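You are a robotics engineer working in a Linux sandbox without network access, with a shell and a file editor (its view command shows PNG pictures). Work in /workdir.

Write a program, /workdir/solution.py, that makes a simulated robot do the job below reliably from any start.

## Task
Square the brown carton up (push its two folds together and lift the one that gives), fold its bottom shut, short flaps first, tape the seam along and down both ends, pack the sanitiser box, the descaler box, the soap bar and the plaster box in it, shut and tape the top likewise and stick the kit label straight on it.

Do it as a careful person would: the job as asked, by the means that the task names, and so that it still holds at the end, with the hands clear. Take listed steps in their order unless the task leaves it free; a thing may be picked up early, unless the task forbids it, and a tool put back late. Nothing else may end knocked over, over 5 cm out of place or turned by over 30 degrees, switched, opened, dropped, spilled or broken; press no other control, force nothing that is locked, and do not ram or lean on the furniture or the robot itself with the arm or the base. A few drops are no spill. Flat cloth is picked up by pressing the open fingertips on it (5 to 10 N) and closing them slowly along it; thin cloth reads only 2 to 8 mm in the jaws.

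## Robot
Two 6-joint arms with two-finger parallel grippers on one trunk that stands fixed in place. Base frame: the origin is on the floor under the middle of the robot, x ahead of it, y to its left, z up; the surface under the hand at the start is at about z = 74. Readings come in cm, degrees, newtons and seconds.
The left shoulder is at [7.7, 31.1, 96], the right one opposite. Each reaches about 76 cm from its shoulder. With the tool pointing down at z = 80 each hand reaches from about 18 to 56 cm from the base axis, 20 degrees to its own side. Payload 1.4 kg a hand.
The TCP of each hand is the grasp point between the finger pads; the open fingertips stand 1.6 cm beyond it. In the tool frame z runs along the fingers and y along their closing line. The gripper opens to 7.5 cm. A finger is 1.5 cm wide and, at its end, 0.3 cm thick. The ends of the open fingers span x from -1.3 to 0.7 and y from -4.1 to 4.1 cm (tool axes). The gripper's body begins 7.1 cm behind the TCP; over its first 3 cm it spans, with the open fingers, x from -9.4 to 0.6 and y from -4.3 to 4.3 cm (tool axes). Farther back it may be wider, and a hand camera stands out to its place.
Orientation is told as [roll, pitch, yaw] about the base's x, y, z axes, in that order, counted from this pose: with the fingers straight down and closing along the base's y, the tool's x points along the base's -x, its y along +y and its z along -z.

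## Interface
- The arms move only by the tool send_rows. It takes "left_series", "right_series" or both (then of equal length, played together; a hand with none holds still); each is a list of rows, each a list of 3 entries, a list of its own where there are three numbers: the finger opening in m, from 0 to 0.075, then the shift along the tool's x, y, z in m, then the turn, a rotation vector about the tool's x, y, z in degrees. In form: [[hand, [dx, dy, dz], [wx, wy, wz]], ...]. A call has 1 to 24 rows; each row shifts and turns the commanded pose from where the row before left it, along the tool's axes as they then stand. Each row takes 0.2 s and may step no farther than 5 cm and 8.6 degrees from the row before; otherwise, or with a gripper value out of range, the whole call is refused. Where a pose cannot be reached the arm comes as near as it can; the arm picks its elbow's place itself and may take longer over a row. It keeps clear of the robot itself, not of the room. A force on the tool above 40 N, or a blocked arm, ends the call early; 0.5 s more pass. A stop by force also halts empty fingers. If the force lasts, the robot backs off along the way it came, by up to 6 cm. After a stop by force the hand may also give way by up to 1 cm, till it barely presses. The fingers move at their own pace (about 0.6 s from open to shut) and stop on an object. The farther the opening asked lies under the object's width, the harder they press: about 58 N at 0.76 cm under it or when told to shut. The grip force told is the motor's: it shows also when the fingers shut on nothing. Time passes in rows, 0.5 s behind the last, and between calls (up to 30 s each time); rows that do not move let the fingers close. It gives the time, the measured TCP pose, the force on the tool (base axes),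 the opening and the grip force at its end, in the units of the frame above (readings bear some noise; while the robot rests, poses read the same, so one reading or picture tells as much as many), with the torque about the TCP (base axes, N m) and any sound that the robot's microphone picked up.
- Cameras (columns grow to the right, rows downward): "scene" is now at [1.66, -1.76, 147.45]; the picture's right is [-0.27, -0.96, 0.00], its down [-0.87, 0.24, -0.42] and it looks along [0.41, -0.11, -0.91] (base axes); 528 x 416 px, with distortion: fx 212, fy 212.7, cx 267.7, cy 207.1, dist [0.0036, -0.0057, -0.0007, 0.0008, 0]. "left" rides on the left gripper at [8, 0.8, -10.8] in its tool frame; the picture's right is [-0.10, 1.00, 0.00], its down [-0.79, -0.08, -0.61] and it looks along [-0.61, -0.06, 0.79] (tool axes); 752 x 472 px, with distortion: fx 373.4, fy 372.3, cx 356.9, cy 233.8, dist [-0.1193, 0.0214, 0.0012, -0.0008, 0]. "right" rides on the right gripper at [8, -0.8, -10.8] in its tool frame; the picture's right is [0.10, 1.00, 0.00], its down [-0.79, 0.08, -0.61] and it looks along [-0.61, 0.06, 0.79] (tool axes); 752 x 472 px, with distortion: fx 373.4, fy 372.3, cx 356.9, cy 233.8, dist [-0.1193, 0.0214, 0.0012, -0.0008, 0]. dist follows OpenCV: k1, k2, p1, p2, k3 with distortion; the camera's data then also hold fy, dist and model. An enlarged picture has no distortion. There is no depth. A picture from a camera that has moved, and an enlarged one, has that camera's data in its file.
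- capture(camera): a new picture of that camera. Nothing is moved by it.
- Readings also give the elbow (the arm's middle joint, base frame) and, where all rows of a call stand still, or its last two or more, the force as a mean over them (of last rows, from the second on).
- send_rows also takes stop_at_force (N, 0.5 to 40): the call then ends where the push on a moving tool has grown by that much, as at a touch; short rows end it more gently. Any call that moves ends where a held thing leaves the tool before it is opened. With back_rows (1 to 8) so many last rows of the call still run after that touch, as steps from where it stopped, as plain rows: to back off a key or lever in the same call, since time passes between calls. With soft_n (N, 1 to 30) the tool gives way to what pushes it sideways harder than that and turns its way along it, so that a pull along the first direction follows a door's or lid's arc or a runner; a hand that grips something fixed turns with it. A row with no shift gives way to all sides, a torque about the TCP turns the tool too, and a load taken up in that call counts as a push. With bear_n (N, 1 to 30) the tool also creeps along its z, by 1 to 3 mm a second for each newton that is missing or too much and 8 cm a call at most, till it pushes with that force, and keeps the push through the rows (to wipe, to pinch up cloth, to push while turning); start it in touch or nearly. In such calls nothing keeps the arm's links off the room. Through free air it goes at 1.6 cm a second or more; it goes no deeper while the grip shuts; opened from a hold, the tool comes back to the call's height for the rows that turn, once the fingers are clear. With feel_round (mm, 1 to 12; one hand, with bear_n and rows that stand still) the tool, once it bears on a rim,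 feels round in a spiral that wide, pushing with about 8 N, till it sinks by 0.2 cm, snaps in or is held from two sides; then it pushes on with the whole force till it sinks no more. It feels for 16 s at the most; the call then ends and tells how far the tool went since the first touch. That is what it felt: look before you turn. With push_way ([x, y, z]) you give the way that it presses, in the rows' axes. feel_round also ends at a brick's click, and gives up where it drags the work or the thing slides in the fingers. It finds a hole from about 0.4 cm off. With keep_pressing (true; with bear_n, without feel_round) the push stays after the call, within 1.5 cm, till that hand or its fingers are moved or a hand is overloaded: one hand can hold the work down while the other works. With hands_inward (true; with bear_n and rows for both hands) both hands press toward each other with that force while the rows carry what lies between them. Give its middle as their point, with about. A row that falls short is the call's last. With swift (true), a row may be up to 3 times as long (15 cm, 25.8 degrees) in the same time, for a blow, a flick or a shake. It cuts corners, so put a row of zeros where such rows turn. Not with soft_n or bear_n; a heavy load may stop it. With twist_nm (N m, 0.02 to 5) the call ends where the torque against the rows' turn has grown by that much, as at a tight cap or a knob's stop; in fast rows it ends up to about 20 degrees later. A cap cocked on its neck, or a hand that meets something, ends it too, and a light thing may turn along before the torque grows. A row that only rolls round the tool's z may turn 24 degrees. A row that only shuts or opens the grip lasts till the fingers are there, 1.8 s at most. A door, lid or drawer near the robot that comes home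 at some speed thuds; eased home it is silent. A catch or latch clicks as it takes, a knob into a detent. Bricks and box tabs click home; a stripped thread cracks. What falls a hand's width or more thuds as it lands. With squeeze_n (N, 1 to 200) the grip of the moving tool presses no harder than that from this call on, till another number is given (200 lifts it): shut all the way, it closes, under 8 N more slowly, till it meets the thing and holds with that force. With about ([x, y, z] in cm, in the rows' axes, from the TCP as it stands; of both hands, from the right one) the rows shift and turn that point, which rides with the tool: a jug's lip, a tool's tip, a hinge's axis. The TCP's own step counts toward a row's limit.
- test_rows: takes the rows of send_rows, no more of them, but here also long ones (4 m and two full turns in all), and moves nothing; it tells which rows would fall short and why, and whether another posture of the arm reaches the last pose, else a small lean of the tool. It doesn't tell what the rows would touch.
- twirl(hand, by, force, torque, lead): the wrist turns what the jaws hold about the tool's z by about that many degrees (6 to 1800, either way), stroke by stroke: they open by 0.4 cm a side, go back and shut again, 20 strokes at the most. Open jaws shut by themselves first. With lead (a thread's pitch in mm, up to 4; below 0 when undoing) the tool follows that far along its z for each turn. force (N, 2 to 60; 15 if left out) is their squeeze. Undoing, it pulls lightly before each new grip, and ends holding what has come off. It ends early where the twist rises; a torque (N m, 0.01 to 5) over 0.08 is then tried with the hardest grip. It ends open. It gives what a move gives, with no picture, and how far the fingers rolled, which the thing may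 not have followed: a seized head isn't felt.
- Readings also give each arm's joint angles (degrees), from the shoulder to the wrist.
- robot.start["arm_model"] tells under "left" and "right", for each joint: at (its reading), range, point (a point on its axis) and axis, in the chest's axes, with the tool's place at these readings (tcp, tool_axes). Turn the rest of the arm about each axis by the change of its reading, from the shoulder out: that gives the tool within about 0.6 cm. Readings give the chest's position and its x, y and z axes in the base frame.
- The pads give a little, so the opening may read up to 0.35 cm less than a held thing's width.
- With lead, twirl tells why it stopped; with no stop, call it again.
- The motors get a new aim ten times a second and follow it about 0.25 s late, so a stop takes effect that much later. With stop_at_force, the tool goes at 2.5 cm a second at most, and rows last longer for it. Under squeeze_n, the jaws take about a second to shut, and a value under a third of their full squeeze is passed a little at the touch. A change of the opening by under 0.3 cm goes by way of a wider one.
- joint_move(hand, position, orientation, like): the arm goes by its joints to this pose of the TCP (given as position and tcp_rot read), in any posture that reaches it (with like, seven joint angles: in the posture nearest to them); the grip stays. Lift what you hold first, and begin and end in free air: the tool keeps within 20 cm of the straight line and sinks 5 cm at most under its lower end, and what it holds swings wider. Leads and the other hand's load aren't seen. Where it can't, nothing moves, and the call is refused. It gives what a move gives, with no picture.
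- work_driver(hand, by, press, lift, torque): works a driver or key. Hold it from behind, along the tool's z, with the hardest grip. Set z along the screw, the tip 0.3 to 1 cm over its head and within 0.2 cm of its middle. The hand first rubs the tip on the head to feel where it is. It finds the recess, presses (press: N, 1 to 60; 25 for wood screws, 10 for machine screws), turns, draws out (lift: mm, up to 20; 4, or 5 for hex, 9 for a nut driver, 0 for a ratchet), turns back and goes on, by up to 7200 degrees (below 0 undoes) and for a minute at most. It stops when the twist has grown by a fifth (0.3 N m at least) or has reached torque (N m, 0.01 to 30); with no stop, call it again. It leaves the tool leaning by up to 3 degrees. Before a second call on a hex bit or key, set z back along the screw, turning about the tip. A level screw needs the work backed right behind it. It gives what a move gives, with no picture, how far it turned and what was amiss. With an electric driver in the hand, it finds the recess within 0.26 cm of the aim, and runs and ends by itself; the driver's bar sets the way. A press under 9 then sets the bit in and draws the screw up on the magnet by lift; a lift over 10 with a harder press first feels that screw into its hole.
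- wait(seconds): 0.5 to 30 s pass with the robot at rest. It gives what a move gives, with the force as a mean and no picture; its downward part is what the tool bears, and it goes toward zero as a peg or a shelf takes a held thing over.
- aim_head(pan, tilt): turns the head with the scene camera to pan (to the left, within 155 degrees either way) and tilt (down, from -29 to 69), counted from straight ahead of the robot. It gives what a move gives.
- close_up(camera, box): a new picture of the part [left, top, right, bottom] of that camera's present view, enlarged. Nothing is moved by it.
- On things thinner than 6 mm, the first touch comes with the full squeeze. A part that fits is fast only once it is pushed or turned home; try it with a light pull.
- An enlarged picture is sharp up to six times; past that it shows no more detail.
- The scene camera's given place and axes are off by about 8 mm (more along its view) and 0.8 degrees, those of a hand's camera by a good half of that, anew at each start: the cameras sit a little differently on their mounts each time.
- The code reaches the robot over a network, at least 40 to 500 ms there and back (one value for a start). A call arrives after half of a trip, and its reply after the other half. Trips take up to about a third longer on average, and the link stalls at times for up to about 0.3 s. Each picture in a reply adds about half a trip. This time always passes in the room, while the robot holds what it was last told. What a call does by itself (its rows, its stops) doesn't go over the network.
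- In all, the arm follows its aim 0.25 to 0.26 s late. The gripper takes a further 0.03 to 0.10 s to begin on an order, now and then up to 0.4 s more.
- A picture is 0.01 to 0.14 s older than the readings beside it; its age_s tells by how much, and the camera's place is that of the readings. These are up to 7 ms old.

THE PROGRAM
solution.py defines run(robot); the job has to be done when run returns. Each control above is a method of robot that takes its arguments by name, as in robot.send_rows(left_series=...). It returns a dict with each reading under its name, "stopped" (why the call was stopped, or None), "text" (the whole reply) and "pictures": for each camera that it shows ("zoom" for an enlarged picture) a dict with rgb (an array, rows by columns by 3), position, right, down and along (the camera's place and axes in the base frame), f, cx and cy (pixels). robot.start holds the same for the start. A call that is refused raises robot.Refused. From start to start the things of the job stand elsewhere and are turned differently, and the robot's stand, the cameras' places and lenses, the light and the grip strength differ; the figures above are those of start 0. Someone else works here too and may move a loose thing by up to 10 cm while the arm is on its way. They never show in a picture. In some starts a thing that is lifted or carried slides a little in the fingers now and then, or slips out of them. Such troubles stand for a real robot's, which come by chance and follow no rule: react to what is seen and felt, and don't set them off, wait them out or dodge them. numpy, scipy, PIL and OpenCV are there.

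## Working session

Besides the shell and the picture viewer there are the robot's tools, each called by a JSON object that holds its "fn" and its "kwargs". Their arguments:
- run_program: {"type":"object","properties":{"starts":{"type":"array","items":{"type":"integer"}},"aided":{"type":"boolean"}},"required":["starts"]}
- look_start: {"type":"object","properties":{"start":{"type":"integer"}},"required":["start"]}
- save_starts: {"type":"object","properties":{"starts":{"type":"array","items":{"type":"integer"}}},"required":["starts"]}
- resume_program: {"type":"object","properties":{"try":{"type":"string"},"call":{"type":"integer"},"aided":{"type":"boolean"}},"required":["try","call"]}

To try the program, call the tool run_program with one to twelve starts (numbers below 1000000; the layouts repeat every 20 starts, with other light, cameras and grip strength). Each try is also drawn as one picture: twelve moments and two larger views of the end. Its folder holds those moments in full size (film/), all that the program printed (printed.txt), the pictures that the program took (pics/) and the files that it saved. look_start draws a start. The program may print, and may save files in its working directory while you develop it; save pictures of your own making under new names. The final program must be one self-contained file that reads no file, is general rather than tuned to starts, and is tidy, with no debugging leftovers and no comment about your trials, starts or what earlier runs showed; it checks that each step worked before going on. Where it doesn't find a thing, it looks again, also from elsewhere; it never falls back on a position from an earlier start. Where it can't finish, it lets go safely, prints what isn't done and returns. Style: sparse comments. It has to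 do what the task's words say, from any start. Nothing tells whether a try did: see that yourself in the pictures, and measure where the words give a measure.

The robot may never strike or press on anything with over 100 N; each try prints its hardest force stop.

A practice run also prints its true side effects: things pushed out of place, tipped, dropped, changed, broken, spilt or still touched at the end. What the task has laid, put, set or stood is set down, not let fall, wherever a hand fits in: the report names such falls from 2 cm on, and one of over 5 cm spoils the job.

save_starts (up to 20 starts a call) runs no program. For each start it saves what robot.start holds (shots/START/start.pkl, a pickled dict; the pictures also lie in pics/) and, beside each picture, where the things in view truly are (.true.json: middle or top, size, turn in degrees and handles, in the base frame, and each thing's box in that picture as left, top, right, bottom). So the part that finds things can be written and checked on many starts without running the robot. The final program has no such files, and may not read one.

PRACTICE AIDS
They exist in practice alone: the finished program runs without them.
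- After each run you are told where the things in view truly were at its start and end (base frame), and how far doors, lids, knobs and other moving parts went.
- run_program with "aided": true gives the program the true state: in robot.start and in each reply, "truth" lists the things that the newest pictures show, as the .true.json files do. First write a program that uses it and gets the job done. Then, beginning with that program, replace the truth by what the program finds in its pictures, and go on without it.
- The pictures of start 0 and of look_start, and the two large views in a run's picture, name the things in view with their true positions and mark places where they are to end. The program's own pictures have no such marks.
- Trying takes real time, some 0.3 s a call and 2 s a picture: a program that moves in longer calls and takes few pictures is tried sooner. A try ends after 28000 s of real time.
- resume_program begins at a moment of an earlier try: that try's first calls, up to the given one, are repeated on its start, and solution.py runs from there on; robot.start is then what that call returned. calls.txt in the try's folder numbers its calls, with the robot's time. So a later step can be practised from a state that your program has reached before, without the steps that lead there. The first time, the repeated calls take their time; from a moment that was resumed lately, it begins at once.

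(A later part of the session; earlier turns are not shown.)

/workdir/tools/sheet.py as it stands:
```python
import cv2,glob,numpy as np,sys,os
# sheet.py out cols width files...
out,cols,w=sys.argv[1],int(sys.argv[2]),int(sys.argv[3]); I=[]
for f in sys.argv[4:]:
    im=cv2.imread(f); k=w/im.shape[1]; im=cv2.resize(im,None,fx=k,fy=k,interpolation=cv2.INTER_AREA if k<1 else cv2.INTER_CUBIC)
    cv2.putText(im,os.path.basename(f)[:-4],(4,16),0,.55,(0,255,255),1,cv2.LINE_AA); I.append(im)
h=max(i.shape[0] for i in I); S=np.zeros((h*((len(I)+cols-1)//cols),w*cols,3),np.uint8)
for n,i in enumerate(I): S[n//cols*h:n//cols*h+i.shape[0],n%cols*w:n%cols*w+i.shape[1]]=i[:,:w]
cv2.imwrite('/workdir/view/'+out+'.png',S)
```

View /workdir/view/a.png

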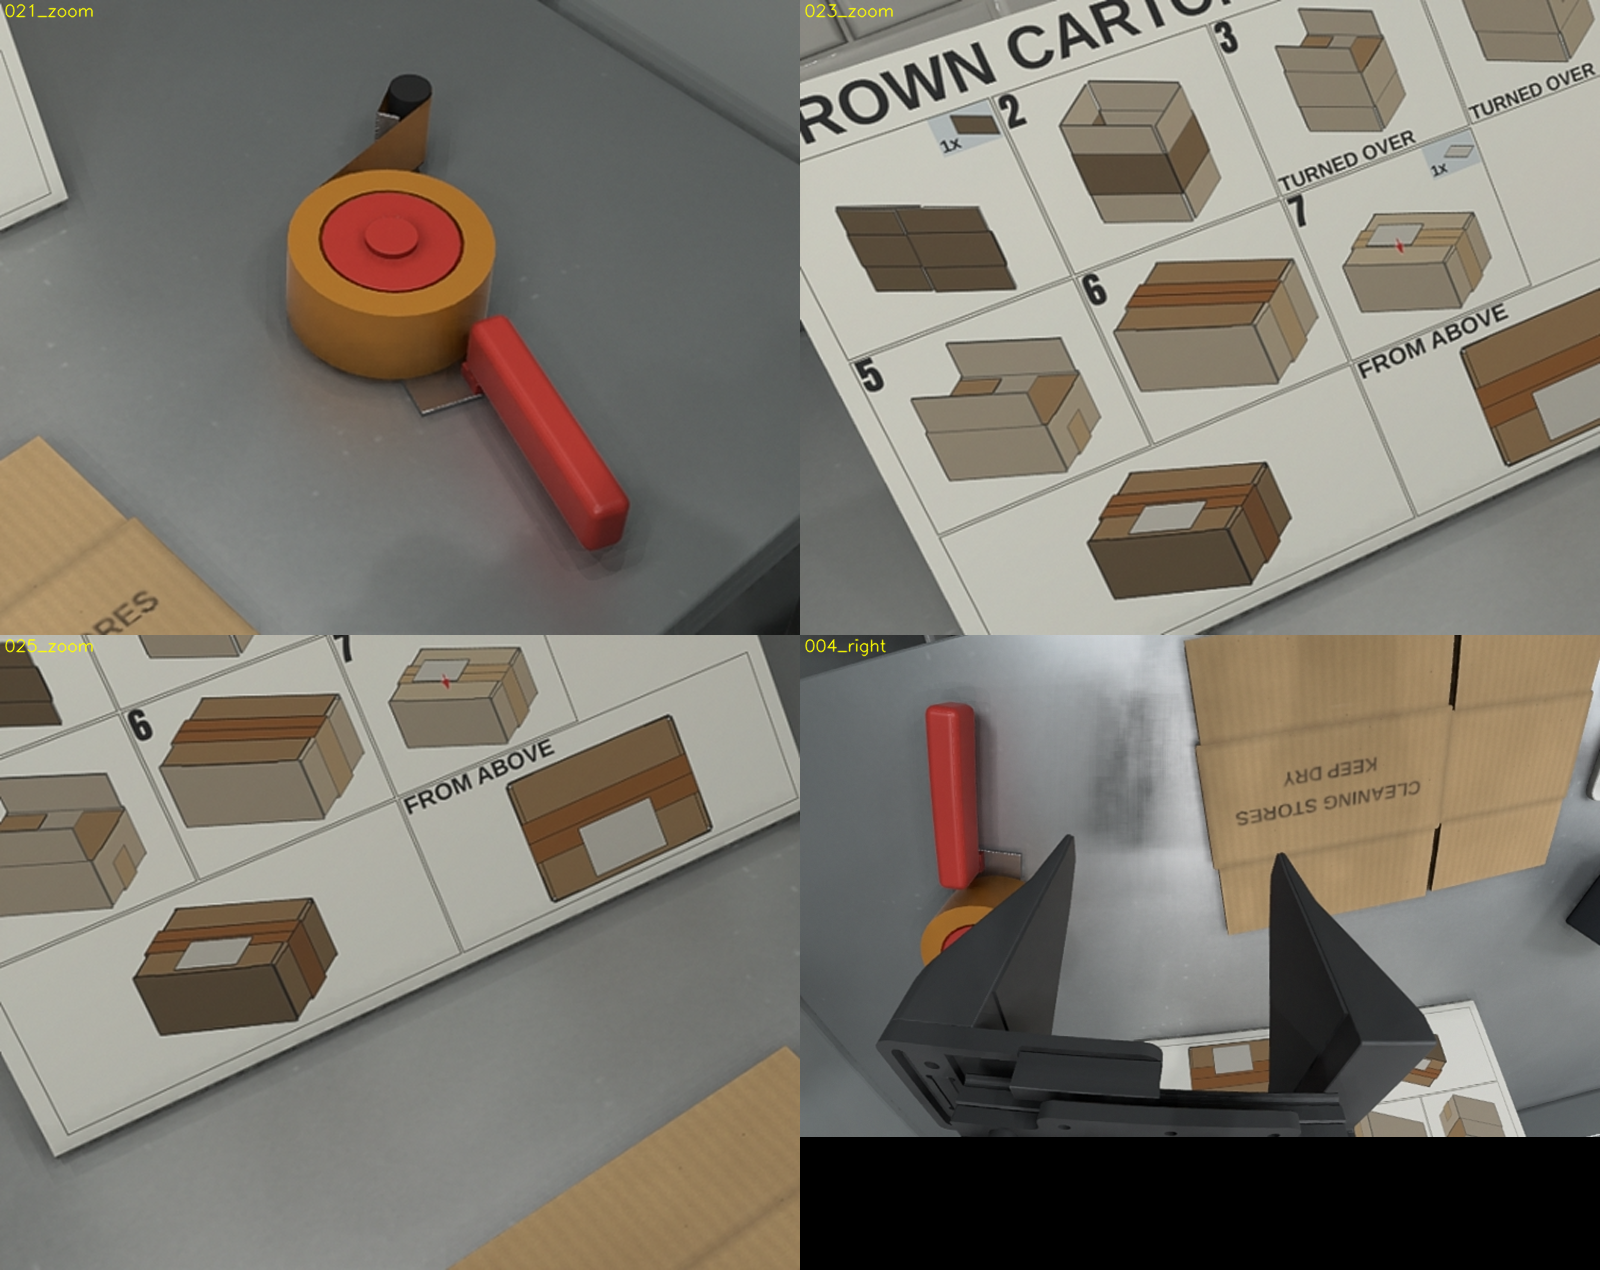

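```bash
cd /workdir; cat > dev/kin.py <<'E'
import numpy as np
from scipy.spatial.transform import Rotation as Rot
D0=np.diag([-1.,1,-1])
def V(*a): return np.array(a,float)
def rotv(v): return Rot.from_rotvec(np.asarray(v,float),degrees=True).as_matrix()
def logr(R): return Rot.from_matrix(R).as_rotvec(degrees=True)
def ori(*rpy): return Rot.from_euler('xyz',rpy,degrees=True).as_matrix()@D0
def rpy(R): return Rot.from_matrix(R@D0).as_euler('xyz',degrees=True)
def Rz(a): return rotv([0,0,a])
def Ry(a): return rotv([0,a,0])
def Rx(a): return rotv([a,0,0])
def unit(v): return np.asarray(v,float)/np.linalg.norm(v)
def wrap(a): return (a+180)%360-180
LO=V(-148,-88,2,-88,2,-118); HI=V(173,118,175,88,178,118)
L1,L2,L3,BEND=26.4,25.23,7.4,13.76
TIP=V(4.45,0,16.63)
class Arm:
    def __init__(s,h): s.sg=1 if h=='right' else -1; s.base=V(6,-30*s.sg,96)
    def chain(s,q):
        a=np.radians(s.sg*q[0]); er=V(np.cos(a),np.sin(a),0); ez=V(0,0,1)
        d=lambda f: er*np.sin(np.radians(f))+ez*np.cos(np.radians(f))
        sh=s.base+2*er; el=sh+L1*d(q[1]); j4=el+L2*d(q[1]+q[2]-BEND); w=j4+L3*d(q[1]+q[2]+q[3])
        R=Rz(s.sg*q[0])@Ry(q[1]+q[2]+q[3]-180)@Rx(-s.sg*(q[4]-90))@Rz(-s.sg*q[5])@D0
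        return sh,el,j4,w,w+R@TIP,R
    def fk(s,q): return s.chain(q)[4:]
    def ik(s,p,R):
        w=p-R@TIP-s.base; a=np.degrees(np.arctan2(w[1],w[0])); M=Rz(-a)@R@D0
        f3,x,z=Rot.from_matrix(M).as_euler('YXZ',degrees=True); f3+=180
        if f3>300: f3-=360
        r=np.hypot(w[0],w[1])-2-L3*np.sin(np.radians(f3)); h=w[2]-L3*np.cos(np.radians(f3))
        D=np.hypot(r,h); c=(D*D-L1*L1-L2*L2)/(2*L1*L2)
        e=np.arccos(np.clip(c,-1,1)); f1=np.degrees(np.arctan2(r,h)-np.arctan2(L2*np.sin(e),L1+L2*np.cos(e)))
        q3=np.degrees(e)+BEND
        q=V(s.sg*a,f1,q3,f3-f1-q3,90-s.sg*x,-s.sg*z)
        m=min((q-LO).min(),(HI-q).min(),(L1+L2-D-.5)*4)
        return q,m
E
cat > /tmp/t.py <<'E'
import sys,pickle; sys.path.insert(0,'/workdir/dev')
from kin import *
np.set_printoptions(precision=2,suppress=True,linewidth=170)
for s in range(0,20,5):
  d=pickle.load(open(f'/workdir/shots/{s}/start.pkl','rb'))
  for h in('left','right'):
    A=Arm(h); q=np.delete(d[h+'_joint angles'],2); p,R=A.fk(q)
    print(p-d[h+'_position'],rpy(R)-d[h+'_tcp_rot'],A.ik(V(*d[h+'_position']),ori(*d[h+'_tcp_rot']))[0]-q)
A=Arm('right')
for p,o in (([47,-57,92],(0,0,-20)),([50,-57,86],(0,0,-20)),([52,-50,84],(0,0,-110)),([44,-58,90],(0,0,-20)),([54,-58,84],(0,0,-20)),([54,-58,84],(0,-15,-20)),([52,-56,84],(0,0,60))):
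    print(p,o,A.ik(V(*p),ori(*o)))
E
python3 /tmp/t.py
```

```text
[-0.03 -0.02  0.  ] [0.06 0.05 0.  ] [-0.03  0.08 -0.12  0.03 -0.07 -0.03]
[-0.06 -0.    0.03] [ 0.04 -0.06  0.  ] [-0.04  0.18 -0.14  0.04  0.01 -0.04]
[-0.02  0.02  0.02] [ 0.05 -0.02 -0.  ] [ 0.03  0.07 -0.02 -0.01 -0.04  0.03]
[-0.07 -0.01  0.03] [0.01 0.04 0.  ] [-0.01  0.13 -0.09 -0.07  0.01 -0.01]
[-0.01  0.   -0.01] [-0.08  0.04  0.  ] [ 0.04  0.01 -0.05  0.03  0.09  0.04]
[-0.07 -0.   -0.06] [-0.02  0.12  0.  ] [-0.04  0.03 -0.19  0.06  0.07 -0.04]
[-0.06  0.02 -0.03] [ 0.04  0.08 -0.  ] [-0.01  0.04 -0.13 -0.   -0.02 -0.01]
[-0.07  0.01 -0.03] [ 0.05 -0.    0.  ] [-0.08  0.14 -0.24  0.14  0.04 -0.08]
[47, -57, 92] (0, 0, -20) (array([-32.26,  68.72,  13.76,  97.52,  90.  , -12.26]), np.float64(-16.255369204497725))
[50, -57, 86] (0, 0, -20) (array([-30.62,  75.43,  13.76,  90.81,  90.  , -10.62]), np.float64(-18.615873652941417))
[52, -50, 84] (0, 0, -110) (array([-28.53,  62.41,  41.8 ,  75.79,  90.  ,  81.47]), np.float64(4.149960266427797))
[44, -58, 90] (0, 0, -20) (array([-34.99,  69.98,  13.76,  96.26,  90.  , -14.99]), np.float64(-8.258874593727342))
[54, -58, 84] (0, 0, -20) (array([-29.5 ,  78.27,  13.76,  87.97,  90.  ,  -9.5 ]), np.float64(-32.237289771070806))
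[54, -58, 84] (0, -15, -20) (array([-30.26,  76.54,  13.76,  74.93,  87.36,  -9.92]), np.float64(-8.029718831680924))
[52, -56, 84] (0, 0, 60) (array([-24.67,  76.74,  13.76,  89.5 ,  90.  , -84.67]), np.float64(-5.3392750209485484))
```

```bash
cd /workdir; cat > dev/lib.py <<'E'
import numpy as np, json, cv2
from kin import *
np.set_printoptions(precision=2,suppress=True,linewidth=170)
HANDS=('left','right')
def interp(a,b,t): return a[0]+(b[0]-a[0])*t, a[1]@rotv(logr(a[1].T@b[1])*t)
class Bot:
    def __init__(s,robot):
        s.robot=robot; s.r=robot.start; s.g={h:min(.075,max(0,s.r[h+'_opening']/100)) for h in HANDS}
        s.cmd={h:s.pose(h) for h in HANDS}; s.arm={h:Arm(h) for h in HANDS}; s.log=open('log.txt','w')
    def p(s,*a): print(*a,file=s.log,flush=True)
    def pose(s,h): return np.array(s.r[h+'_position'],float), ori(*s.r[h+'_tcp_rot'])
    def play(s,paths,**kw):
        n=max(len(v) for v in paths.values())
        for h,v in paths.items():
            v+= [v[-1]]*(n-len(v))
            m=[s.arm[h].ik(x[0],x[1])[1] for x in v]
            if min(m)<0:
                i=int(np.argmin(m)); s.p('UNREACH',h,i,v[i][0],rpy(v[i][1]),s.arm[h].ik(v[i][0],v[i][1])); raise SystemExit('unreachable')
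        for i in range(0,n,24):
            a={}
            for h,v in paths.items():
                p0,R0=s.cmd[h]; rows=[]
                for p,R,g in v[i:i+24]:
                    rows.append([float(g),(R0.T@(p-p0)/100).tolist(),logr(R0.T@R).tolist()]); p0,R0=p,R
                a[h+'_series']=rows; s.cmd[h]=(p0,R0); s.g[h]=g
            s.r=s.robot.send_rows(**a,**kw)
            if s.r['stopped']:
                for h in paths: s.show(h); s.cmd[h]=s.pose(h)
                return False
        for h in paths: s.show(h)
        return True
    def line(s,a,b,g,step=3,turn=7):
        n=int(max(np.linalg.norm(b[0]-a[0])/step,np.linalg.norm(logr(a[1].T@b[1]))/turn)-1e-6)+1
        return [(*interp(a,b,(i+1)/n),g) for i in range(n)]
    def path(s,h,ways,g=None,step=3,turn=7):
        a=s.cmd[h]; out=[]; g=s.g[h] if g is None else g
        for w in ways:
            b=(np.array(w[0],float),a[1] if w[1] is None else w[1]); out+=s.line(a,b,g,step,turn); a=b
        return out
    def go(s,h,p,R=None,g=None,step=3,**kw): return s.play({h:s.path(h,[(p,R)],g,step)},**kw)
    def by(s,h,d,**kw): return s.go(h,s.cmd[h][0]+d,**kw)
    def grip(s,h,g,n=4,**kw): return s.play({h:[(*s.cmd[h],g)]*n},**kw)
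    def go2(s,L,Rr,gl=None,gr=None,step=3,**kw):
        T={'left':L,'right':Rr}; G={'left':gl,'right':gr}
        T={h:(np.array(t[0],float),s.cmd[h][1] if t[1] is None else t[1]) for h,t in T.items()}
        n=max(len(s.line(s.cmd[h],T[h],0,step)) for h in T)
        return s.play({h:[(*interp(s.cmd[h],T[h],(i+1)/n),s.g[h] if G[h] is None else G[h]) for i in range(n)] for h in T},**kw)
    def show(s,h):
        r=s.r; s.p(h[0].upper(),r['clock'],'cmd',s.cmd[h][0].round(1),rpy(s.cmd[h][1]).round(),'err',s.pose(h)[0]-s.cmd[h][0],logr(s.pose(h)[1]@s.cmd[h][1].T).round(1),'F',r[h+'_force'],'o',r[h+'_opening'],r['stopped'] or '',[l for l in r['text'].split('\n') if 'sound' in l or 'heard' in l] or '')
    def zoom(s,cam,P,w,p=None):
        p=p or s.robot.capture(camera=cam)['pictures'][cam]
        d=np.array(P)-p['position']; z=d@p['along']
        u,v=p['cx']+p['f']*(d@p['right'])/z, p['cy']+p['f']*(d@p['down'])/z
        H,W=p['rgb'].shape[:2]; hh=w*H/W
        u=min(max(u,w),W-w); v=min(max(v,hh),H-hh)
        return s.robot.close_up(camera=cam,box=[int(u-w),int(v-hh),int(u+w),int(v+hh)])
E
cat > solution.py <<'E'
import sys
sys.path.insert(0,'/workdir/dev')
from lib import *
def run(robot):
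    b=Bot(robot); h='right'
    b.go(h,[34,-45,92],ori(0,0,-20))
    for i in range(3): b.by(h,V(0,0,0))
    for i in range(4): b.by(h,V(0.1,0,0))
    b.go(h,[41,-52,88],ori(0,0,-20)); b.zoom(h,[52,-59,77],200)
    b.go(h,[50,-50,84],ori(0,0,-100)); b.zoom(h,[58,-60,77],130)
    b.go(h,[54,-52,84],ori(0,-15,-110)); b.zoom(h,[58,-60,77],130)
    b.go(h,[60,-52,86],Rz(-25)@Ry(-40)@ori(0,0,-90)); b.zoom(h,[58,-60,77],130)
    b.go(h,[60,-58,86],Rz(-25)@Ry(-45)@ori(0,0,-90)); b.zoom(h,[58,-60,77],130)
    b.go(h,[56,-60,86],Rz(-25)@Ry(-35)@ori(0,0,0))
    b.go(h,[56,-66,86],Rz(-35)@Ry(-45)@ori(0,0,90)); b.zoom(h,[58,-60,77],130)
E
```

```text
(no output)
```

{"fn": "run_program", "kwargs": {"starts": [0]}}

```text
start 0: the program crashed; ended at 17 s after 14 calls; force stops 0; side effects: none; picture: runs/006_start0/film.png
truly, at the start (base frame, cm): brown carton middle [42.5, -13.9, 74.2], turned -89.0 degrees; sanitiser box middle [44.4, 17.3, 76.6], turned -95.0 degrees; brown carton inside top [38.1, -14.0, 81.3], turned -89.0 degrees; descaler box middle [43.9, 5.3, 76.3], turned -90.0 degrees; soap bar middle [36.0, 17.7, 76.1], turned -95.0 degrees; plaster box middle [35.5, 5.7, 76.2], turned -90.0 degrees; kit label middle [56.8, 11.8, 81.5], turned -113.0 degrees; brown carton left bottom flap middle [34.2, -11.1, 74.8], turned to 0.0 degrees (shut 90.0, open 0.0); brown carton front bottom flap middle [33.9, -14.1, 74.2], turned to 0.0 degrees (shut 90.0, open 0.0); brown carton left wall middle [42.5, -10.9, 74.8], turned to 2.0 degrees (shut 90.0, open 0.0); brown carton back bottom flap middle [34.2, -28.1, 75.1], turned to 0.0 degrees (shut 90.0, open 0.0); brown carton back wall middle [42.8, -27.9, 75.1], turned to 178.0 degrees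 (shut 90.0, open 0.0); brown carton left top flap middle [50.7, -10.8, 74.8], turned to 0.0 degrees (shut 90.0, open 0.0); brown carton front top flap middle [51.2, -13.8, 74.2], turned to 0.0 degrees (shut 90.0, open 0.0); brown carton back top flap middle [51.4, -27.8, 75.1], turned to 0.0 degrees (shut 90.0, open 0.0); stores board middle [40.0, 11.5, 74.4], turned -93.0 degrees
truly, at the end (base frame, cm): sanitiser box middle [44.4, 17.3, 76.6], turned -95.0 degrees; brown carton inside top [38.1, -14.0, 81.3], turned -89.0 degrees; descaler box middle [43.9, 5.3, 76.3], turned -90.0 degrees; soap bar middle [36.0, 17.7, 76.1], turned -95.0 degrees; plaster box middle [35.5, 5.7, 76.2], turned -90.0 degrees; kit label middle [56.8, 11.8, 81.5], turned -113.0 degrees; red tape gun middle [46.8, -57.0, 76.9], turned -20.0 degrees; brown carton back top flap middle [51.4, -27.8, 75.1], turned to 0.0 degrees (shut 90.0, open 0.0); brown carton back wall middle [42.8, -27.9, 75.1], turned to 178.0 degrees (shut 90.0, open 0.0); brown carton back bottom flap middle [34.2, -28.1, 75.1], turned to 0.0 degrees (shut 90.0, open 0.0); carton leaflet middle [80.2, -29.5, 87.3], turned -96.0 degrees; folded teal t-shirt middle [63.3, 67.8, 76.9], turned -89.0 degrees; brown carton front top flap middle [51.2, -13.8, 74.2], turned to 0.0 degrees (shut 90.0, open 0.0); folded teal t-shirt middle [64.0, 68.1, 74.9], turned -91.0 degrees; brown carton left top flap middle [50.7, -10.8, 74.8], turned to 0.0 degrees (shut 90.0, open 0.0); brown carton front bottom flap middle [33.9, -14.1, 74.2], turned to 0.0 degrees (shut 90.0, open 0.0)
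truly, parts that move: brown carton left bottom flap turns from 90 (shut) to 0 (open) degrees: 0 at the start, 0 to 0 on the way, 0 at the end; brown carton front bottom flap turns from 90 (shut) to 0 (open) degrees: 0 at the start, 0 to 0 on the way, 0 at the end; brown carton left wall turns from 90 (shut) to 0 (open) degrees: 2 at the start, 2 to 2 on the way, 2 at the end; brown carton back bottom flap turns from 90 (shut) to 0 (open) degrees: 0 at the start, 0 to 0 on the way, 0 at the end; brown carton back wall turns from 90 (shut) to 0 (open) degrees: 178 at the start, 178 to 178 on the way, 178 at the end; brown carton left top flap turns from 90 (shut) to 0 (open) degrees: 0 at the start, 0 to 0 on the way, 0 at the end; brown carton front top flap turns from 90 (shut) to 0 (open) degrees: 0 at the start, 0 to 0 on the way, 0 at the end; brown carton back top flap turns from 90 (shut) to 0 (open) degrees: 0 at the start, 0 to 0 on the way, 0 at the end
unreachable
```

```bash
cd /workdir; d=$(ls -d runs/*|tail -1); cat $d/log.txt; python3 tools/sheet.py a 3 600 $(ls $d/pics/*.png | tail -n +4)
```

```text
R 3.0 cmd [ 34. -45.  92.] [  0.   0. -20.] err [-0.51  0.29  0.2 ] [-0.1  0.6 -0.9] F [-2.2, 0.7, -0.4] o 7.46  
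R 4.0 cmd [ 34. -45.  92.] [  0.   0. -20.] err [-0.52  0.2   0.2 ] [-0.   0.5 -0.3] F [-2.2, 2.0, -0.6] o 7.46  
R 5.0 cmd [ 34. -45.  92.] [  0.   0. -20.] err [-0.51  0.19  0.21] [-0.   0.5 -0.3] F [-1.8, 0.8, -0.7] o 7.46  
R 6.0 cmd [ 34. -45.  92.] [  0.   0. -20.] err [-0.5   0.19  0.21] [-0.   0.5 -0.3] F [-0.9, 0.6, -0.8] o 7.46  
R 7.0 cmd [ 34.1 -45.   92. ] [  0.   0. -20.] err [-0.44  0.12  0.31] [-0.2  0.3 -0.3] F [-1.0, 1.1, 0.0] o 7.46  
R 8.0 cmd [ 34.2 -45.   92. ] [  0.   0. -20.] err [-0.51  0.11  0.27] [-0.2  0.3 -0.3] F [-1.4, 1.6, -0.5] o 7.46  
R 9.0 cmd [ 34.3 -45.   92. ] [  0.   0. -20.] err [-0.49  0.07  0.26] [-0.2  0.3 -0.3] F [-1.1, 2.0, -1.0] o 7.46  
R 10.0 cmd [ 34.4 -45.   92. ] [  0.   0. -20.] err [-0.48  0.06  0.21] [-0.2  0.2 -0.2] F [-2.2, 1.5, 1.2] o 7.46  
R 11.6 cmd [ 41. -52.  88.] [  0.   0. -20.] err [0.06 0.1  0.33] [-0.9 -1.  -0.3] F [-2.0, 1.7, -1.5] o 7.46  
R 15.7 cmd [ 50. -50.  84.] [   0.    0. -100.] err [-0.35 -0.38  0.93] [-0.5 -0.3  1.7] F [-1.9, 2.1, 0.6] o 7.46  
UNREACH right 2 [ 54. -52.  84.] [   0.  -15. -110.] (array([-24.62,  76.01,  13.76,  88.99, 104.95,  85.22]), np.float64(-4.234610202348023))
```

View /workdir/view/a.png

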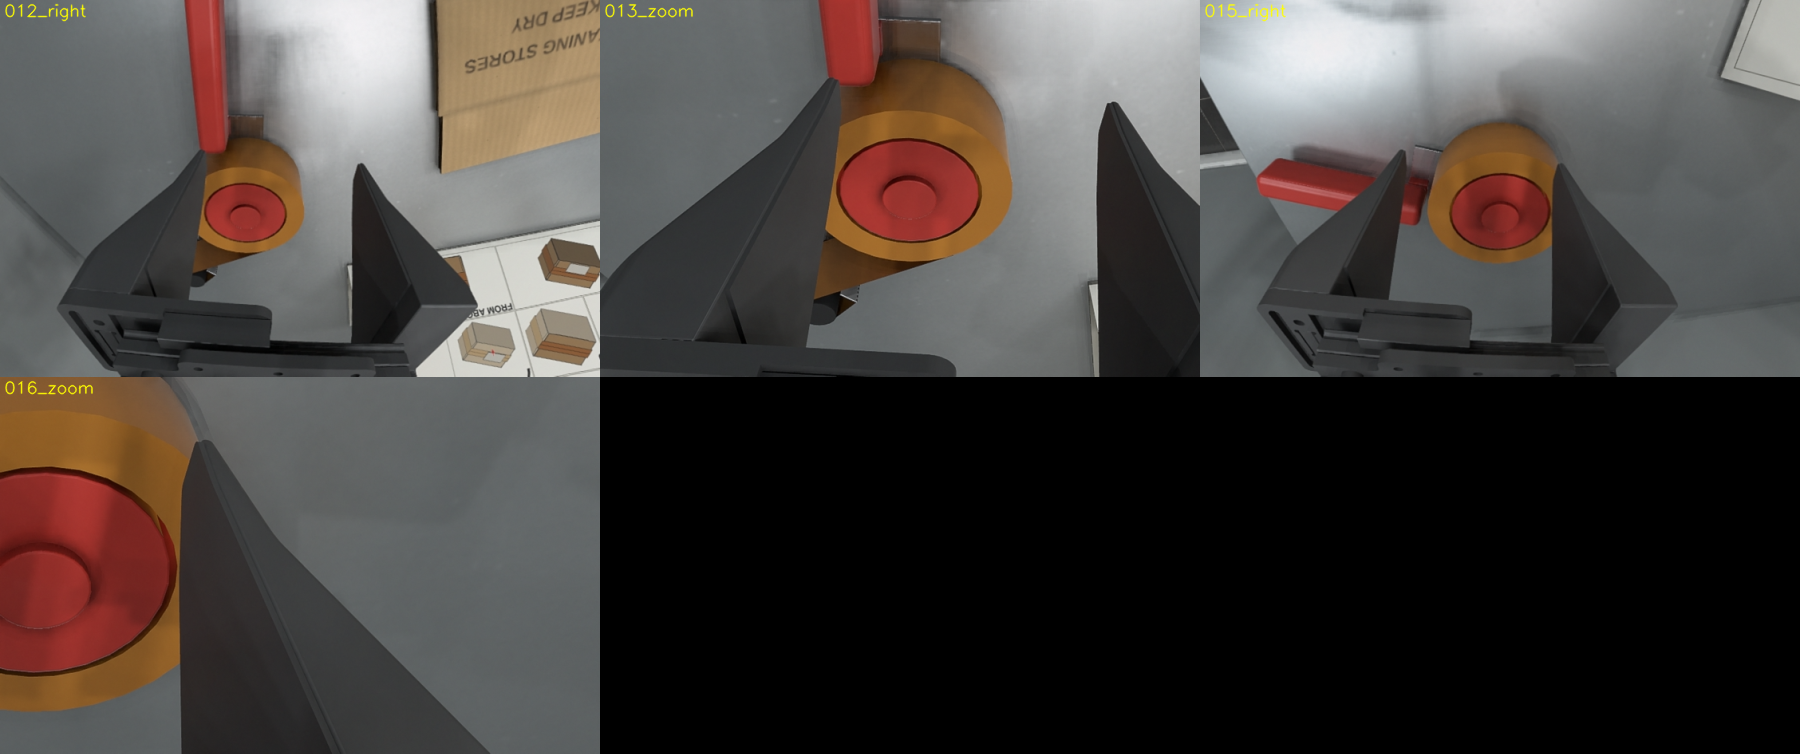

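```bash
cd /workdir; cat > tools/bp.py <<'E'
import sys,json,numpy as np
def load(f): return json.load(open(f.replace('.png','.json')))
def ray(c,u,v):
    x,y=(u-c['cx'])/c['f'],(v-c['cy'])/c.get('fy',c['f'])
    if c.get('dist'):
        import cv2
        x,y=cv2.undistortPoints(np.array([[[x,y]]],float),np.eye(3),np.array(c['dist'],float))[0,0]
    return np.array(c['along'])+x*np.array(c['right'])+y*np.array(c['down'])
def bp(c,u,v,z):
    d=ray(c,u,v); o=np.array(c['position']); return o+d*(z-o[2])/d[2]
if __name__=='__main__':
    c=load(sys.argv[1]); k=float(sys.argv[2])
    for a in sys.argv[3:]:
        u,v,z=map(float,a.split(',')); print(a,bp(c,u/k,v/k,z).round(2))
E
python3 tools/bp.py runs/005_start0/pics/021_zoom.png 1.515 490,322,78.6 610,505,78.6 391,237,79.8 409,90,79.4 388,118,79.4
cat > solution.py <<'E'
import sys
sys.path.insert(0,'/workdir/dev')
from lib import *
def run(robot):
    b=Bot(robot); h='right'
    R=ori(0,0,-15)
    b.go(h,[39.5,-56,86],R); robot.capture(camera=h)
    b.go(h,[39.5,-56,76.8],step=1.5); robot.capture(camera=h)
    b.grip(h,0,6); robot.capture(camera=h)
    b.go(h,[37,-54,92],step=1.5)
    robot.aim_head(pan=-10,tilt=55)
    b.go(h,[28,-25,98],ori(0,0,10))
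    b.go(h,[28,-12,98],ori(0,0,80))
    c=lambda: b.pose(h)[0]+b.pose(h)[1]@V(-12,0,0)
    b.zoom('scene',c(),90);robot.capture(camera=h)
    b.go(h,[28,-12,98],Ry(25)@ori(0,0,80)@np.eye(3)) if 0 else None
    b.go(h,[30,-12,98],Rx(20)@ori(0,0,80))
    b.zoom('scene',c(),90)
    b.zoom('scene',b.pose(h)[0]+b.pose(h)[1]@V(-19,0,0),44)
    b.go(h,[32,-12,98],Ry(-35)@ori(0,0,80))
    b.zoom('scene',c(),90)
    b.zoom('scene',b.pose(h)[0]+b.pose(h)[1]@V(-19,0,0),44)
    b.go(h,[36,-12,100],Ry(-75)@ori(0,0,80))
    b.zoom('scene',c(),90)
    b.zoom('scene',b.pose(h)[0]+b.pose(h)[1]@V(-19,0,0),44)
E
```

```text
490,322,78.6 [ 43.68 -58.66  78.6 ]
610,505,78.6 [ 31.83 -54.56  78.6 ]
391,237,79.8 [ 50.64 -58.15  79.8 ]
409,90,79.4 [ 58.99 -67.59  79.4 ]
388,118,79.4 [ 57.99 -64.96  79.4 ]
```

{"fn": "run_program", "kwargs": {"starts": [0]}}

```text
start 0: the program ran to its end; ended at 32 s after 28 calls; force stops 0; side effects: kit gun is still touched; picture: runs/007_start0/film.png
truly, at the start (base frame, cm): brown carton middle [42.5, -13.9, 74.2], turned -89.0 degrees; sanitiser box middle [44.4, 17.3, 76.6], turned -95.0 degrees; brown carton inside top [38.1, -14.0, 81.3], turned -89.0 degrees; descaler box middle [43.9, 5.3, 76.3], turned -90.0 degrees; soap bar middle [36.0, 17.7, 76.1], turned -95.0 degrees; plaster box middle [35.5, 5.7, 76.2], turned -90.0 degrees; kit label middle [56.8, 11.8, 81.5], turned -113.0 degrees; brown carton left bottom flap middle [34.2, -11.1, 74.8], turned to 0.0 degrees (shut 90.0, open 0.0); brown carton front bottom flap middle [33.9, -14.1, 74.2], turned to 0.0 degrees (shut 90.0, open 0.0); brown carton left wall middle [42.5, -10.9, 74.8], turned to 2.0 degrees (shut 90.0, open 0.0); brown carton back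 bottom flap middle [34.2, -28.1, 75.1], turned to 0.0 degrees (shut 90.0, open 0.0); brown carton back wall middle [42.8, -27.9, 75.1], turned to 178.0 degrees (shut 90.0, open 0.0); brown carton left top flap middle [50.7, -10.8, 74.8], turned to 0.0 degrees (shut 90.0, open 0.0); brown carton front top flap middle [51.2, -13.8, 74.2], turned to 0.0 degrees (shut 90.0, open 0.0); brown carton back top flap middle [51.4, -27.8, 75.1], turned to 0.0 degrees (shut 90.0, open 0.0); stores board middle [40.0, 11.5, 74.4], turned -93.0 degrees
truly, at the end (base frame, cm): brown carton middle [42.5, -13.9, 74.2], turned -89.0 degrees; sanitiser box middle [44.4, 17.3, 76.6], turned -95.0 degrees; brown carton inside top [38.1, -14.0, 81.3], turned -89.0 degrees; descaler box middle [43.9, 5.3, 76.3], turned -90.0 degrees; soap bar middle [36.0, 17.7, 76.1], turned -95.0 degrees; plaster box middle [35.5, 5.7, 76.2], turned -90.0 degrees; kit label middle [56.8, 11.8, 81.5], turned -113.0 degrees; red tape gun middle [36.6, -6.1, 95.8], turned 89.0 degrees; brown carton left bottom flap middle [34.2, -11.1, 74.8], turned to 0.0 degrees (shut 90.0, open 0.0); brown carton front bottom flap middle [33.9, -14.1, 74.2], turned to 0.0 degrees (shut 90.0, open 0.0); brown carton left wall middle [42.5, -10.9, 74.8], turned to 2.0 degrees (shut 90.0, open 0.0); brown carton left top flap middle [50.7, -10.8, 74.8], turned to 0.0 degrees (shut 90.0, open 0.0); brown carton back bottom flap middle [34.2, -28.1, 75.1], turned to 0.0 degrees (shut 90.0, open 0.0); brown carton front top flap middle [51.2, -13.8, 74.2], turned to 0.0 degrees (shut 90.0, open 0.0); brown carton back wall middle [42.8, -27.9, 75.1], turned to 178.0 degrees (shut 90.0, open 0.0); brown carton back top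 flap middle [51.4, -27.8, 75.1], turned to 0.0 degrees (shut 90.0, open 0.0)
truly, parts that move: brown carton left bottom flap turns from 90 (shut) to 0 (open) degrees: 0 at the start, 0 to 0 on the way, 0 at the end; brown carton front bottom flap turns from 90 (shut) to 0 (open) degrees: 0 at the start, 0 to 0 on the way, 0 at the end; brown carton left wall turns from 90 (shut) to 0 (open) degrees: 2 at the start, 2 to 2 on the way, 2 at the end; brown carton back bottom flap turns from 90 (shut) to 0 (open) degrees: 0 at the start, 0 to 0 on the way, 0 at the end; brown carton back wall turns from 90 (shut) to 0 (open) degrees: 178 at the start, 178 to 178 on the way, 178 at the end; brown carton left top flap turns from 90 (shut) to 0 (open) degrees: 0 at the start, 0 to 0 on the way, 0 at the end; brown carton front top flap turns from 90 (shut) to 0 (open) degrees: 0 at the start, 0 to 0 on the way, 0 at the end; brown carton back top flap turns from 90 (shut) to 0 (open) degrees: 0 at the start, 0 to 0 on the way, 0 at the end
```

```bash
cd /workdir; d=$(ls -d runs/*|tail -1); cat $d/log.txt; python3 tools/sheet.py a 3 600 $(ls $d/pics/*.png | tail -n +4 | grep -v scene)
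```

```text
R 4.0 cmd [ 39.5 -56.   86. ] [  0.   0. -15.] err [ 0.12 -0.13  0.38] [-1.2 -0.9 -0.5] F [-2.8, 1.4, -0.4] o 7.46  
R 6.6 cmd [ 39.5 -56.   76.8] [  0.   0. -15.] err [ 0.22 -0.25  1.19] [-0.7 -0.4 -0.3] F [-0.6, -0.2, 0.8] o 7.46  
R 9.5 cmd [ 39.5 -56.   76.8] [  0.   0. -15.] err [ 0.34 -0.6   1.16] [-1.6 -0.7 -0.5] F [-0.1, 0.0, 4.0] o 2.18  
R 12.9 cmd [ 37. -54.  92.] [  0.   0. -15.] err [-0.94  0.31 -2.5 ] [ 1.5  3.7 -0.4] F [0.3, -0.4, -5.1] o 2.18  
R 17.4 cmd [ 28. -25.  98.] [ 0.  0. 10.] err [-0.15 -0.21 -0.84] [-0.7  2.5  0.8] F [1.4, -0.2, -4.1] o 2.18  
R 20.2 cmd [ 28. -12.  98.] [ 0.  0. 80.] err [-0.4  -0.69 -0.43] [-1.4  0.7 -1.8] F [-0.5, -1.1, -5.3] o 2.18  
R 22.9 cmd [ 30. -12.  98.] [  4. -20.  79.] err [-0.24 -1.32 -0.93] [-5.8  1.4 -1.7] F [2.0, 1.6, -3.5] o 2.18  
R 26.6 cmd [ 32. -12.  98.] [-35.  -6.  82.] err [-1.07 -0.77 -1.44] [-3.4  5.5  1.5] F [1.5, 1.0, -3.0] o 2.18  
R 30.3 cmd [ 36. -12. 100.] [-75. -10.  87.] err [-0.71 -0.73 -2.48] [-6.   6.6  1.6] F [1.5, -0.2, -1.3] o 2.18  
```

View /workdir/view/a.png

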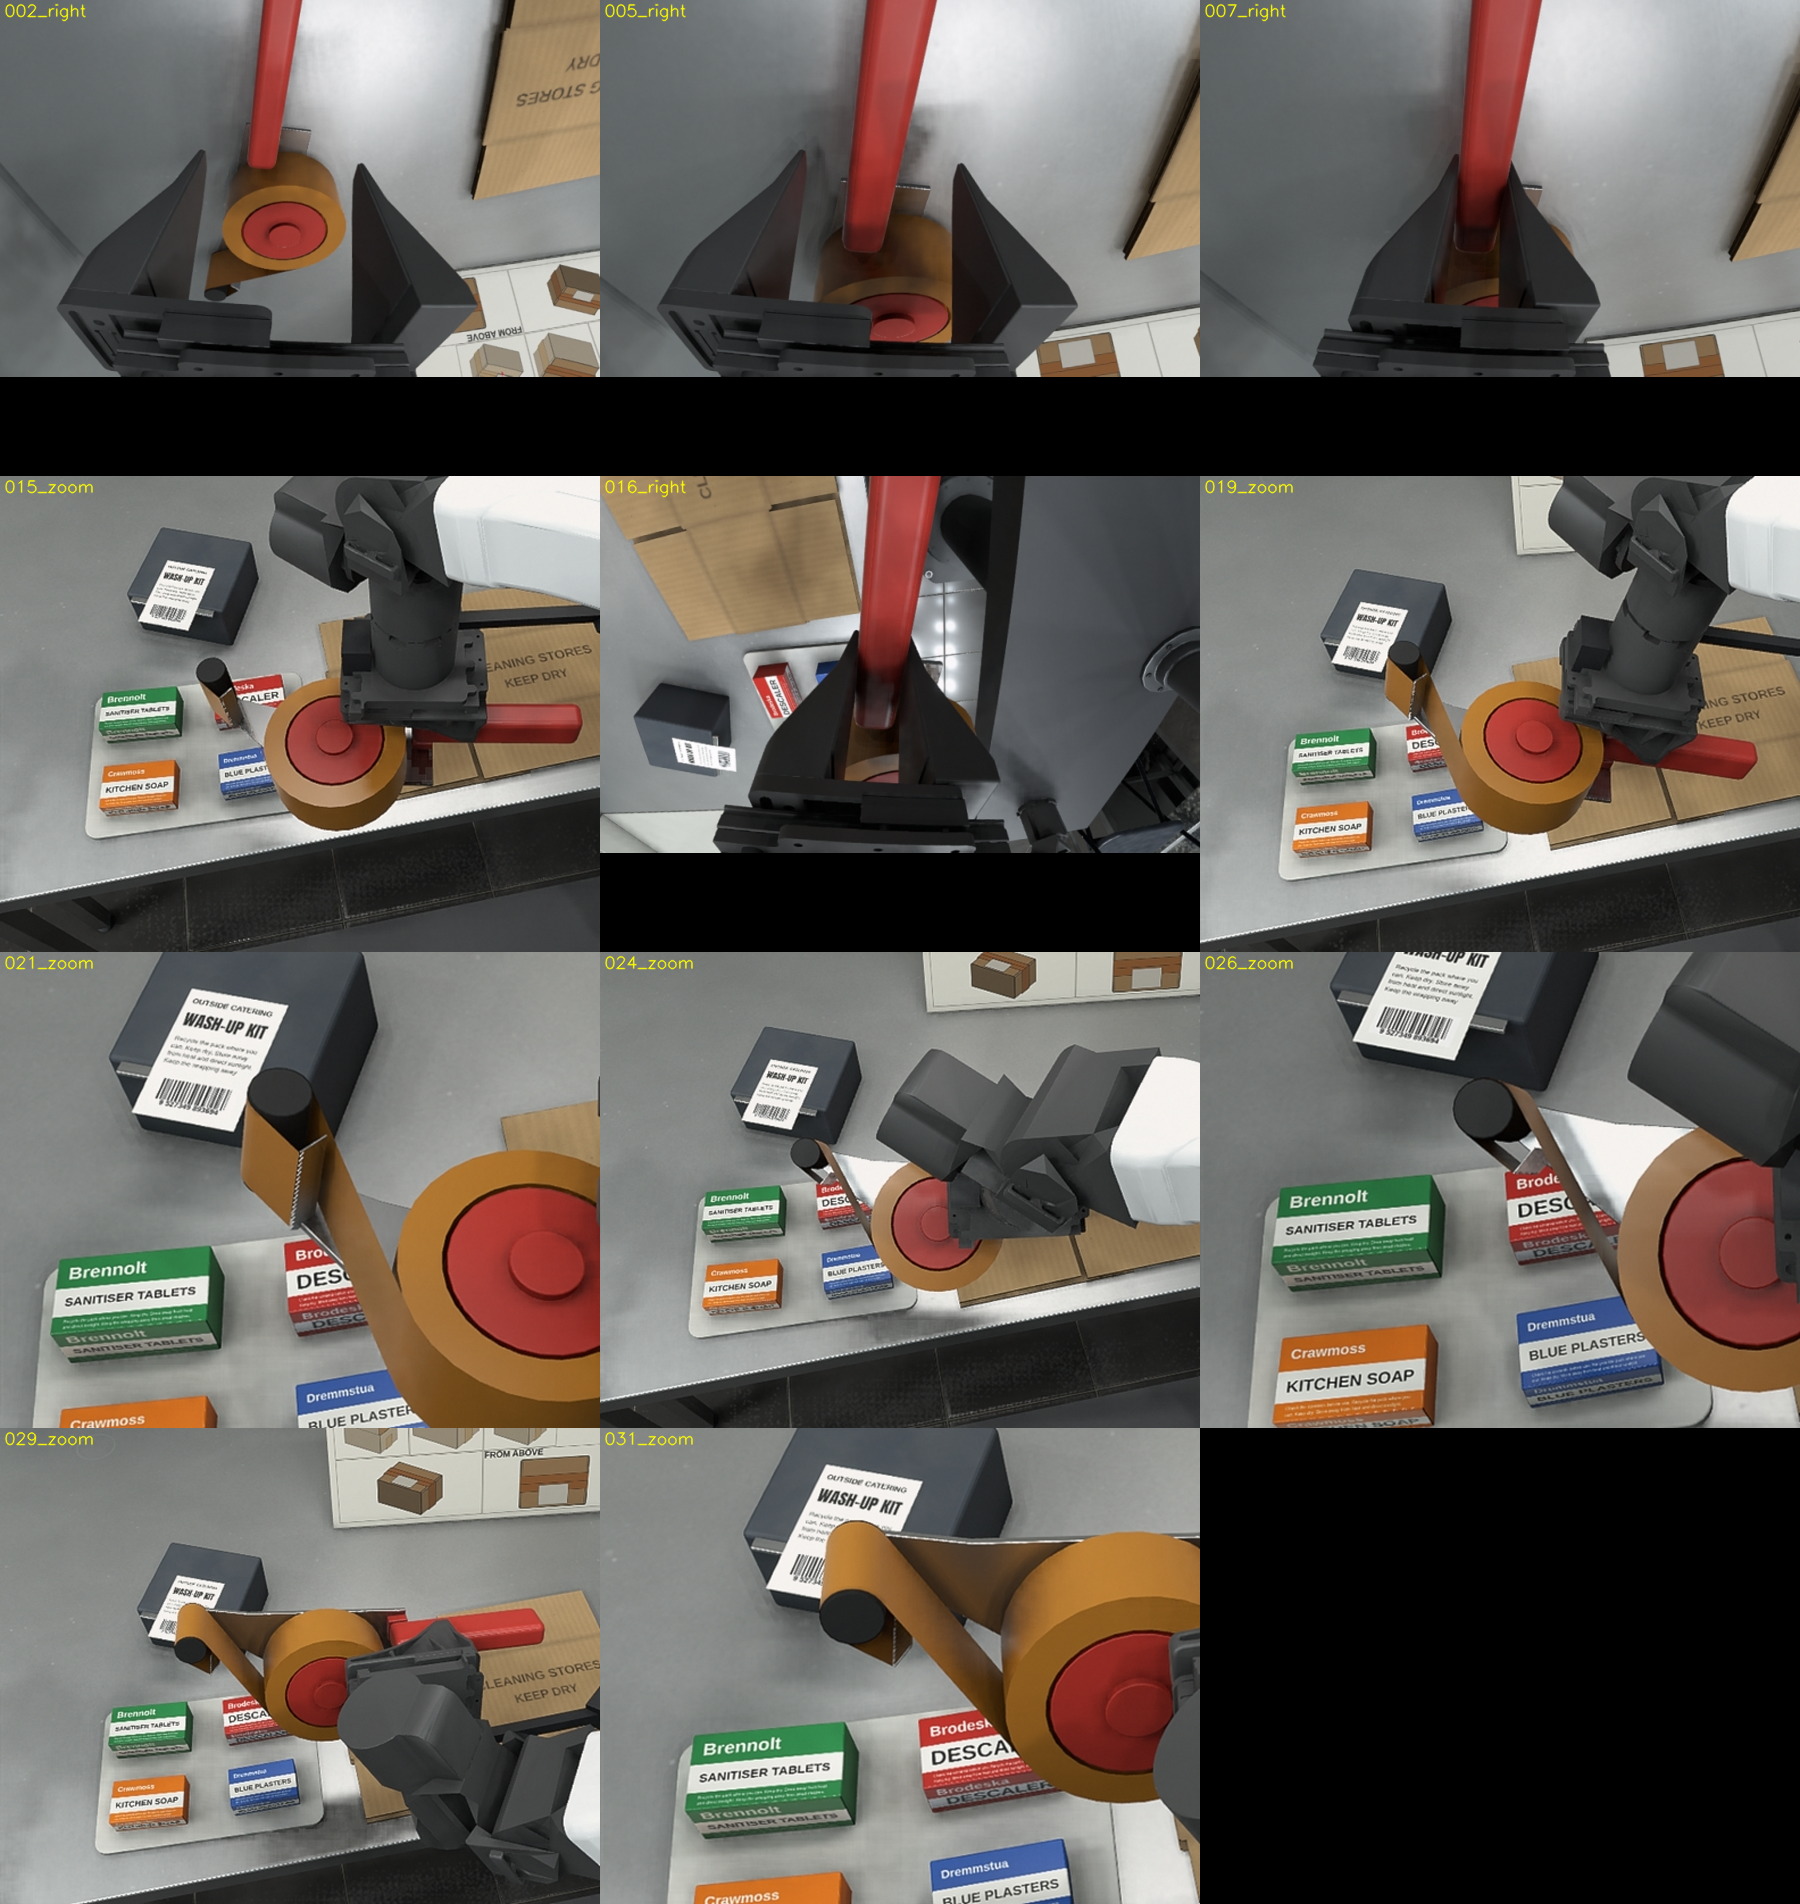

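```bash
cd /workdir; cat >> dev/kin.py <<'E'
def frame(z,x):
    z=unit(z); x=unit(np.asarray(x,float)-z*np.dot(x,z)); return np.column_stack([x,np.cross(z,x),z])
E
cat >> dev/lib.py <<'E'
    def truth(s,look=True,cam='scene'):
        r=s.robot.capture(camera=cam) if look else s.r
        T={t['name'].replace('brown carton','').strip() or 'C':t for t in r.get('truth') or []}
        s.T=T; c=T.get('C')
        s.p('   T',c and (c['centre'],c['yaw'],c['tilt']),' '.join(''.join(w[0] for w in n.split())+'=%.0f'%t['now'] for n,t in T.items() if 'now' in t))
        return T
E
cat > solution.py <<'E'
import sys
sys.path.insert(0,'/workdir/dev')
from lib import *
def run(robot):
    b=Bot(robot); L,R='left','right'
    RL=Rx(-35)@ori(0,0,90)
    RL=Rx(-35)@ori(0,0,-90)
    RR=Rx(35)@ori(0,0,90)
    b.go2(([42,3,90],RL),([42,-44,86],RR))
    b.go2(([42.5,0,77],RL),([43,-42,77],RR))
    b.truth()
    b.go2(([42.5,0,74.0],RL),([43,-42,74.0],RR),step=1)
    b.truth()
    b.go2(([42.5,-3,74.0],RL),([43,-38.5,74.0],RR),step=1)
    b.truth()
    b.go2(([42.5,-3.5,74.0],RL),([43,-37,74.0],RR),step=1)
    b.truth()
    c=V(43,-24,74.3)
    for a in (8,16,30,45,60,75,90,100):
        t=np.radians(a)
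        b.go(R,c+V(0,-np.cos(t),np.sin(t))*13,step=1)
        b.truth(a in(16,45,90,100))
    b.by(R,V(0,-6,3)); b.truth()
E
```

```text
(no output)
```

{"fn": "run_program", "kwargs": {"starts": [0], "aided": true}}

```text
start 0: the program crashed; ended at 0 s after 0 calls; force stops 0; side effects: none; picture: runs/008_start0/film.png
truly, at the start (base frame, cm): brown carton middle [42.5, -13.9, 74.2], turned -89.0 degrees; sanitiser box middle [44.4, 17.3, 76.6], turned -95.0 degrees; brown carton inside top [38.1, -14.0, 81.3], turned -89.0 degrees; descaler box middle [43.9, 5.3, 76.3], turned -90.0 degrees; soap bar middle [36.0, 17.7, 76.1], turned -95.0 degrees; plaster box middle [35.5, 5.7, 76.2], turned -90.0 degrees; kit label middle [56.8, 11.8, 81.5], turned -113.0 degrees; brown carton left bottom flap middle [34.2, -11.1, 74.8], turned to 0.0 degrees (shut 90.0, open 0.0); brown carton front bottom flap middle [33.9, -14.1, 74.2], turned to 0.0 degrees (shut 90.0, open 0.0); brown carton left wall middle [42.5, -10.9, 74.8], turned to 2.0 degrees (shut 90.0, open 0.0); brown carton back bottom flap middle [34.2, -28.1, 75.1], turned to 0.0 degrees (shut 90.0, open 0.0); brown carton back wall middle [42.8, -27.9, 75.1], turned to 178.0 degrees (shut 90.0, open 0.0); brown carton left top flap middle [50.7, -10.8, 74.8], turned to 0.0 degrees (shut 90.0, open 0.0); brown carton front top flap middle [51.2, -13.8, 74.2], turned to 0.0 degrees (shut 90.0, open 0.0); brown carton back top flap middle [51.4, -27.8, 75.1], turned to 0.0 degrees (shut 90.0, open 0.0); stores board middle [40.0, 11.5, 74.4], turned -93.0 degrees
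truly, at the end (base frame, cm): brown carton middle [42.5, -13.9, 74.2], turned -89.0 degrees; sanitiser box middle [44.4, 17.3, 76.6], turned -95.0 degrees; brown carton inside top [38.1, -14.0, 81.3], turned -89.0 degrees; descaler box middle [43.9, 5.3, 76.3], turned -90.0 degrees; soap bar middle [36.0, 17.7, 76.1], turned -95.0 degrees; plaster box middle [35.5, 5.7, 76.2], turned -90.0 degrees; kit label middle [56.8, 11.8, 81.5], turned -113.0 degrees; brown carton left bottom flap middle [34.2, -11.1, 74.8], turned to 0.0 degrees (shut 90.0, open 0.0); brown carton front bottom flap middle [33.9, -14.1, 74.2], turned to 0.0 degrees (shut 90.0, open 0.0); brown carton left wall middle [42.5, -10.9, 74.8], turned to 2.0 degrees (shut 90.0, open 0.0); brown carton back bottom flap middle [34.2, -28.1, 75.1], turned to 0.0 degrees (shut 90.0, open 0.0); brown carton back wall middle [42.8, -27.9, 75.1], turned to 178.0 degrees (shut 90.0, open 0.0); brown carton left top flap middle [50.7, -10.8, 74.8], turned to 0.0 degrees (shut 90.0, open 0.0); brown carton front top flap middle [51.2, -13.8, 74.2], turned to 0.0 degrees (shut 90.0, open 0.0); brown carton back top flap middle [51.4, -27.8, 75.1], turned to 0.0 degrees (shut 90.0, open 0.0); stores board middle [40.0, 11.5, 74.4], turned -93.0 degrees
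truly, parts that move: brown carton left bottom flap turns from 90 (shut) to 0 (open) degrees: 0 at the start, 0 to 0 on the way, 0 at the end; brown carton front bottom flap turns from 90 (shut) to 0 (open) degrees: 0 at the start, 0 to 0 on the way, 0 at the end; brown carton left wall turns from 90 (shut) to 0 (open) degrees: 2 at the start, 2 to 2 on the way, 2 at the end; brown carton back bottom flap turns from 90 (shut) to 0 (open) degrees: 0 at the start, 0 to 0 on the way, 0 at the end; brown carton back wall turns from 90 (shut) to 0 (open) degrees: 178 at the start, 178 to 178 on the way, 178 at the end; brown carton left top flap turns from 90 (shut) to 0 (open) degrees: 0 at the start, 0 to 0 on the way, 0 at the end; brown carton front top flap turns from 90 (shut) to 0 (open) degrees: 0 at the start, 0 to 0 on the way, 0 at the end; brown carton back top flap turns from 90 (shut) to 0 (open) degrees: 0 at the start, 0 to 0 on the way, 0 at the end
unreachable
```

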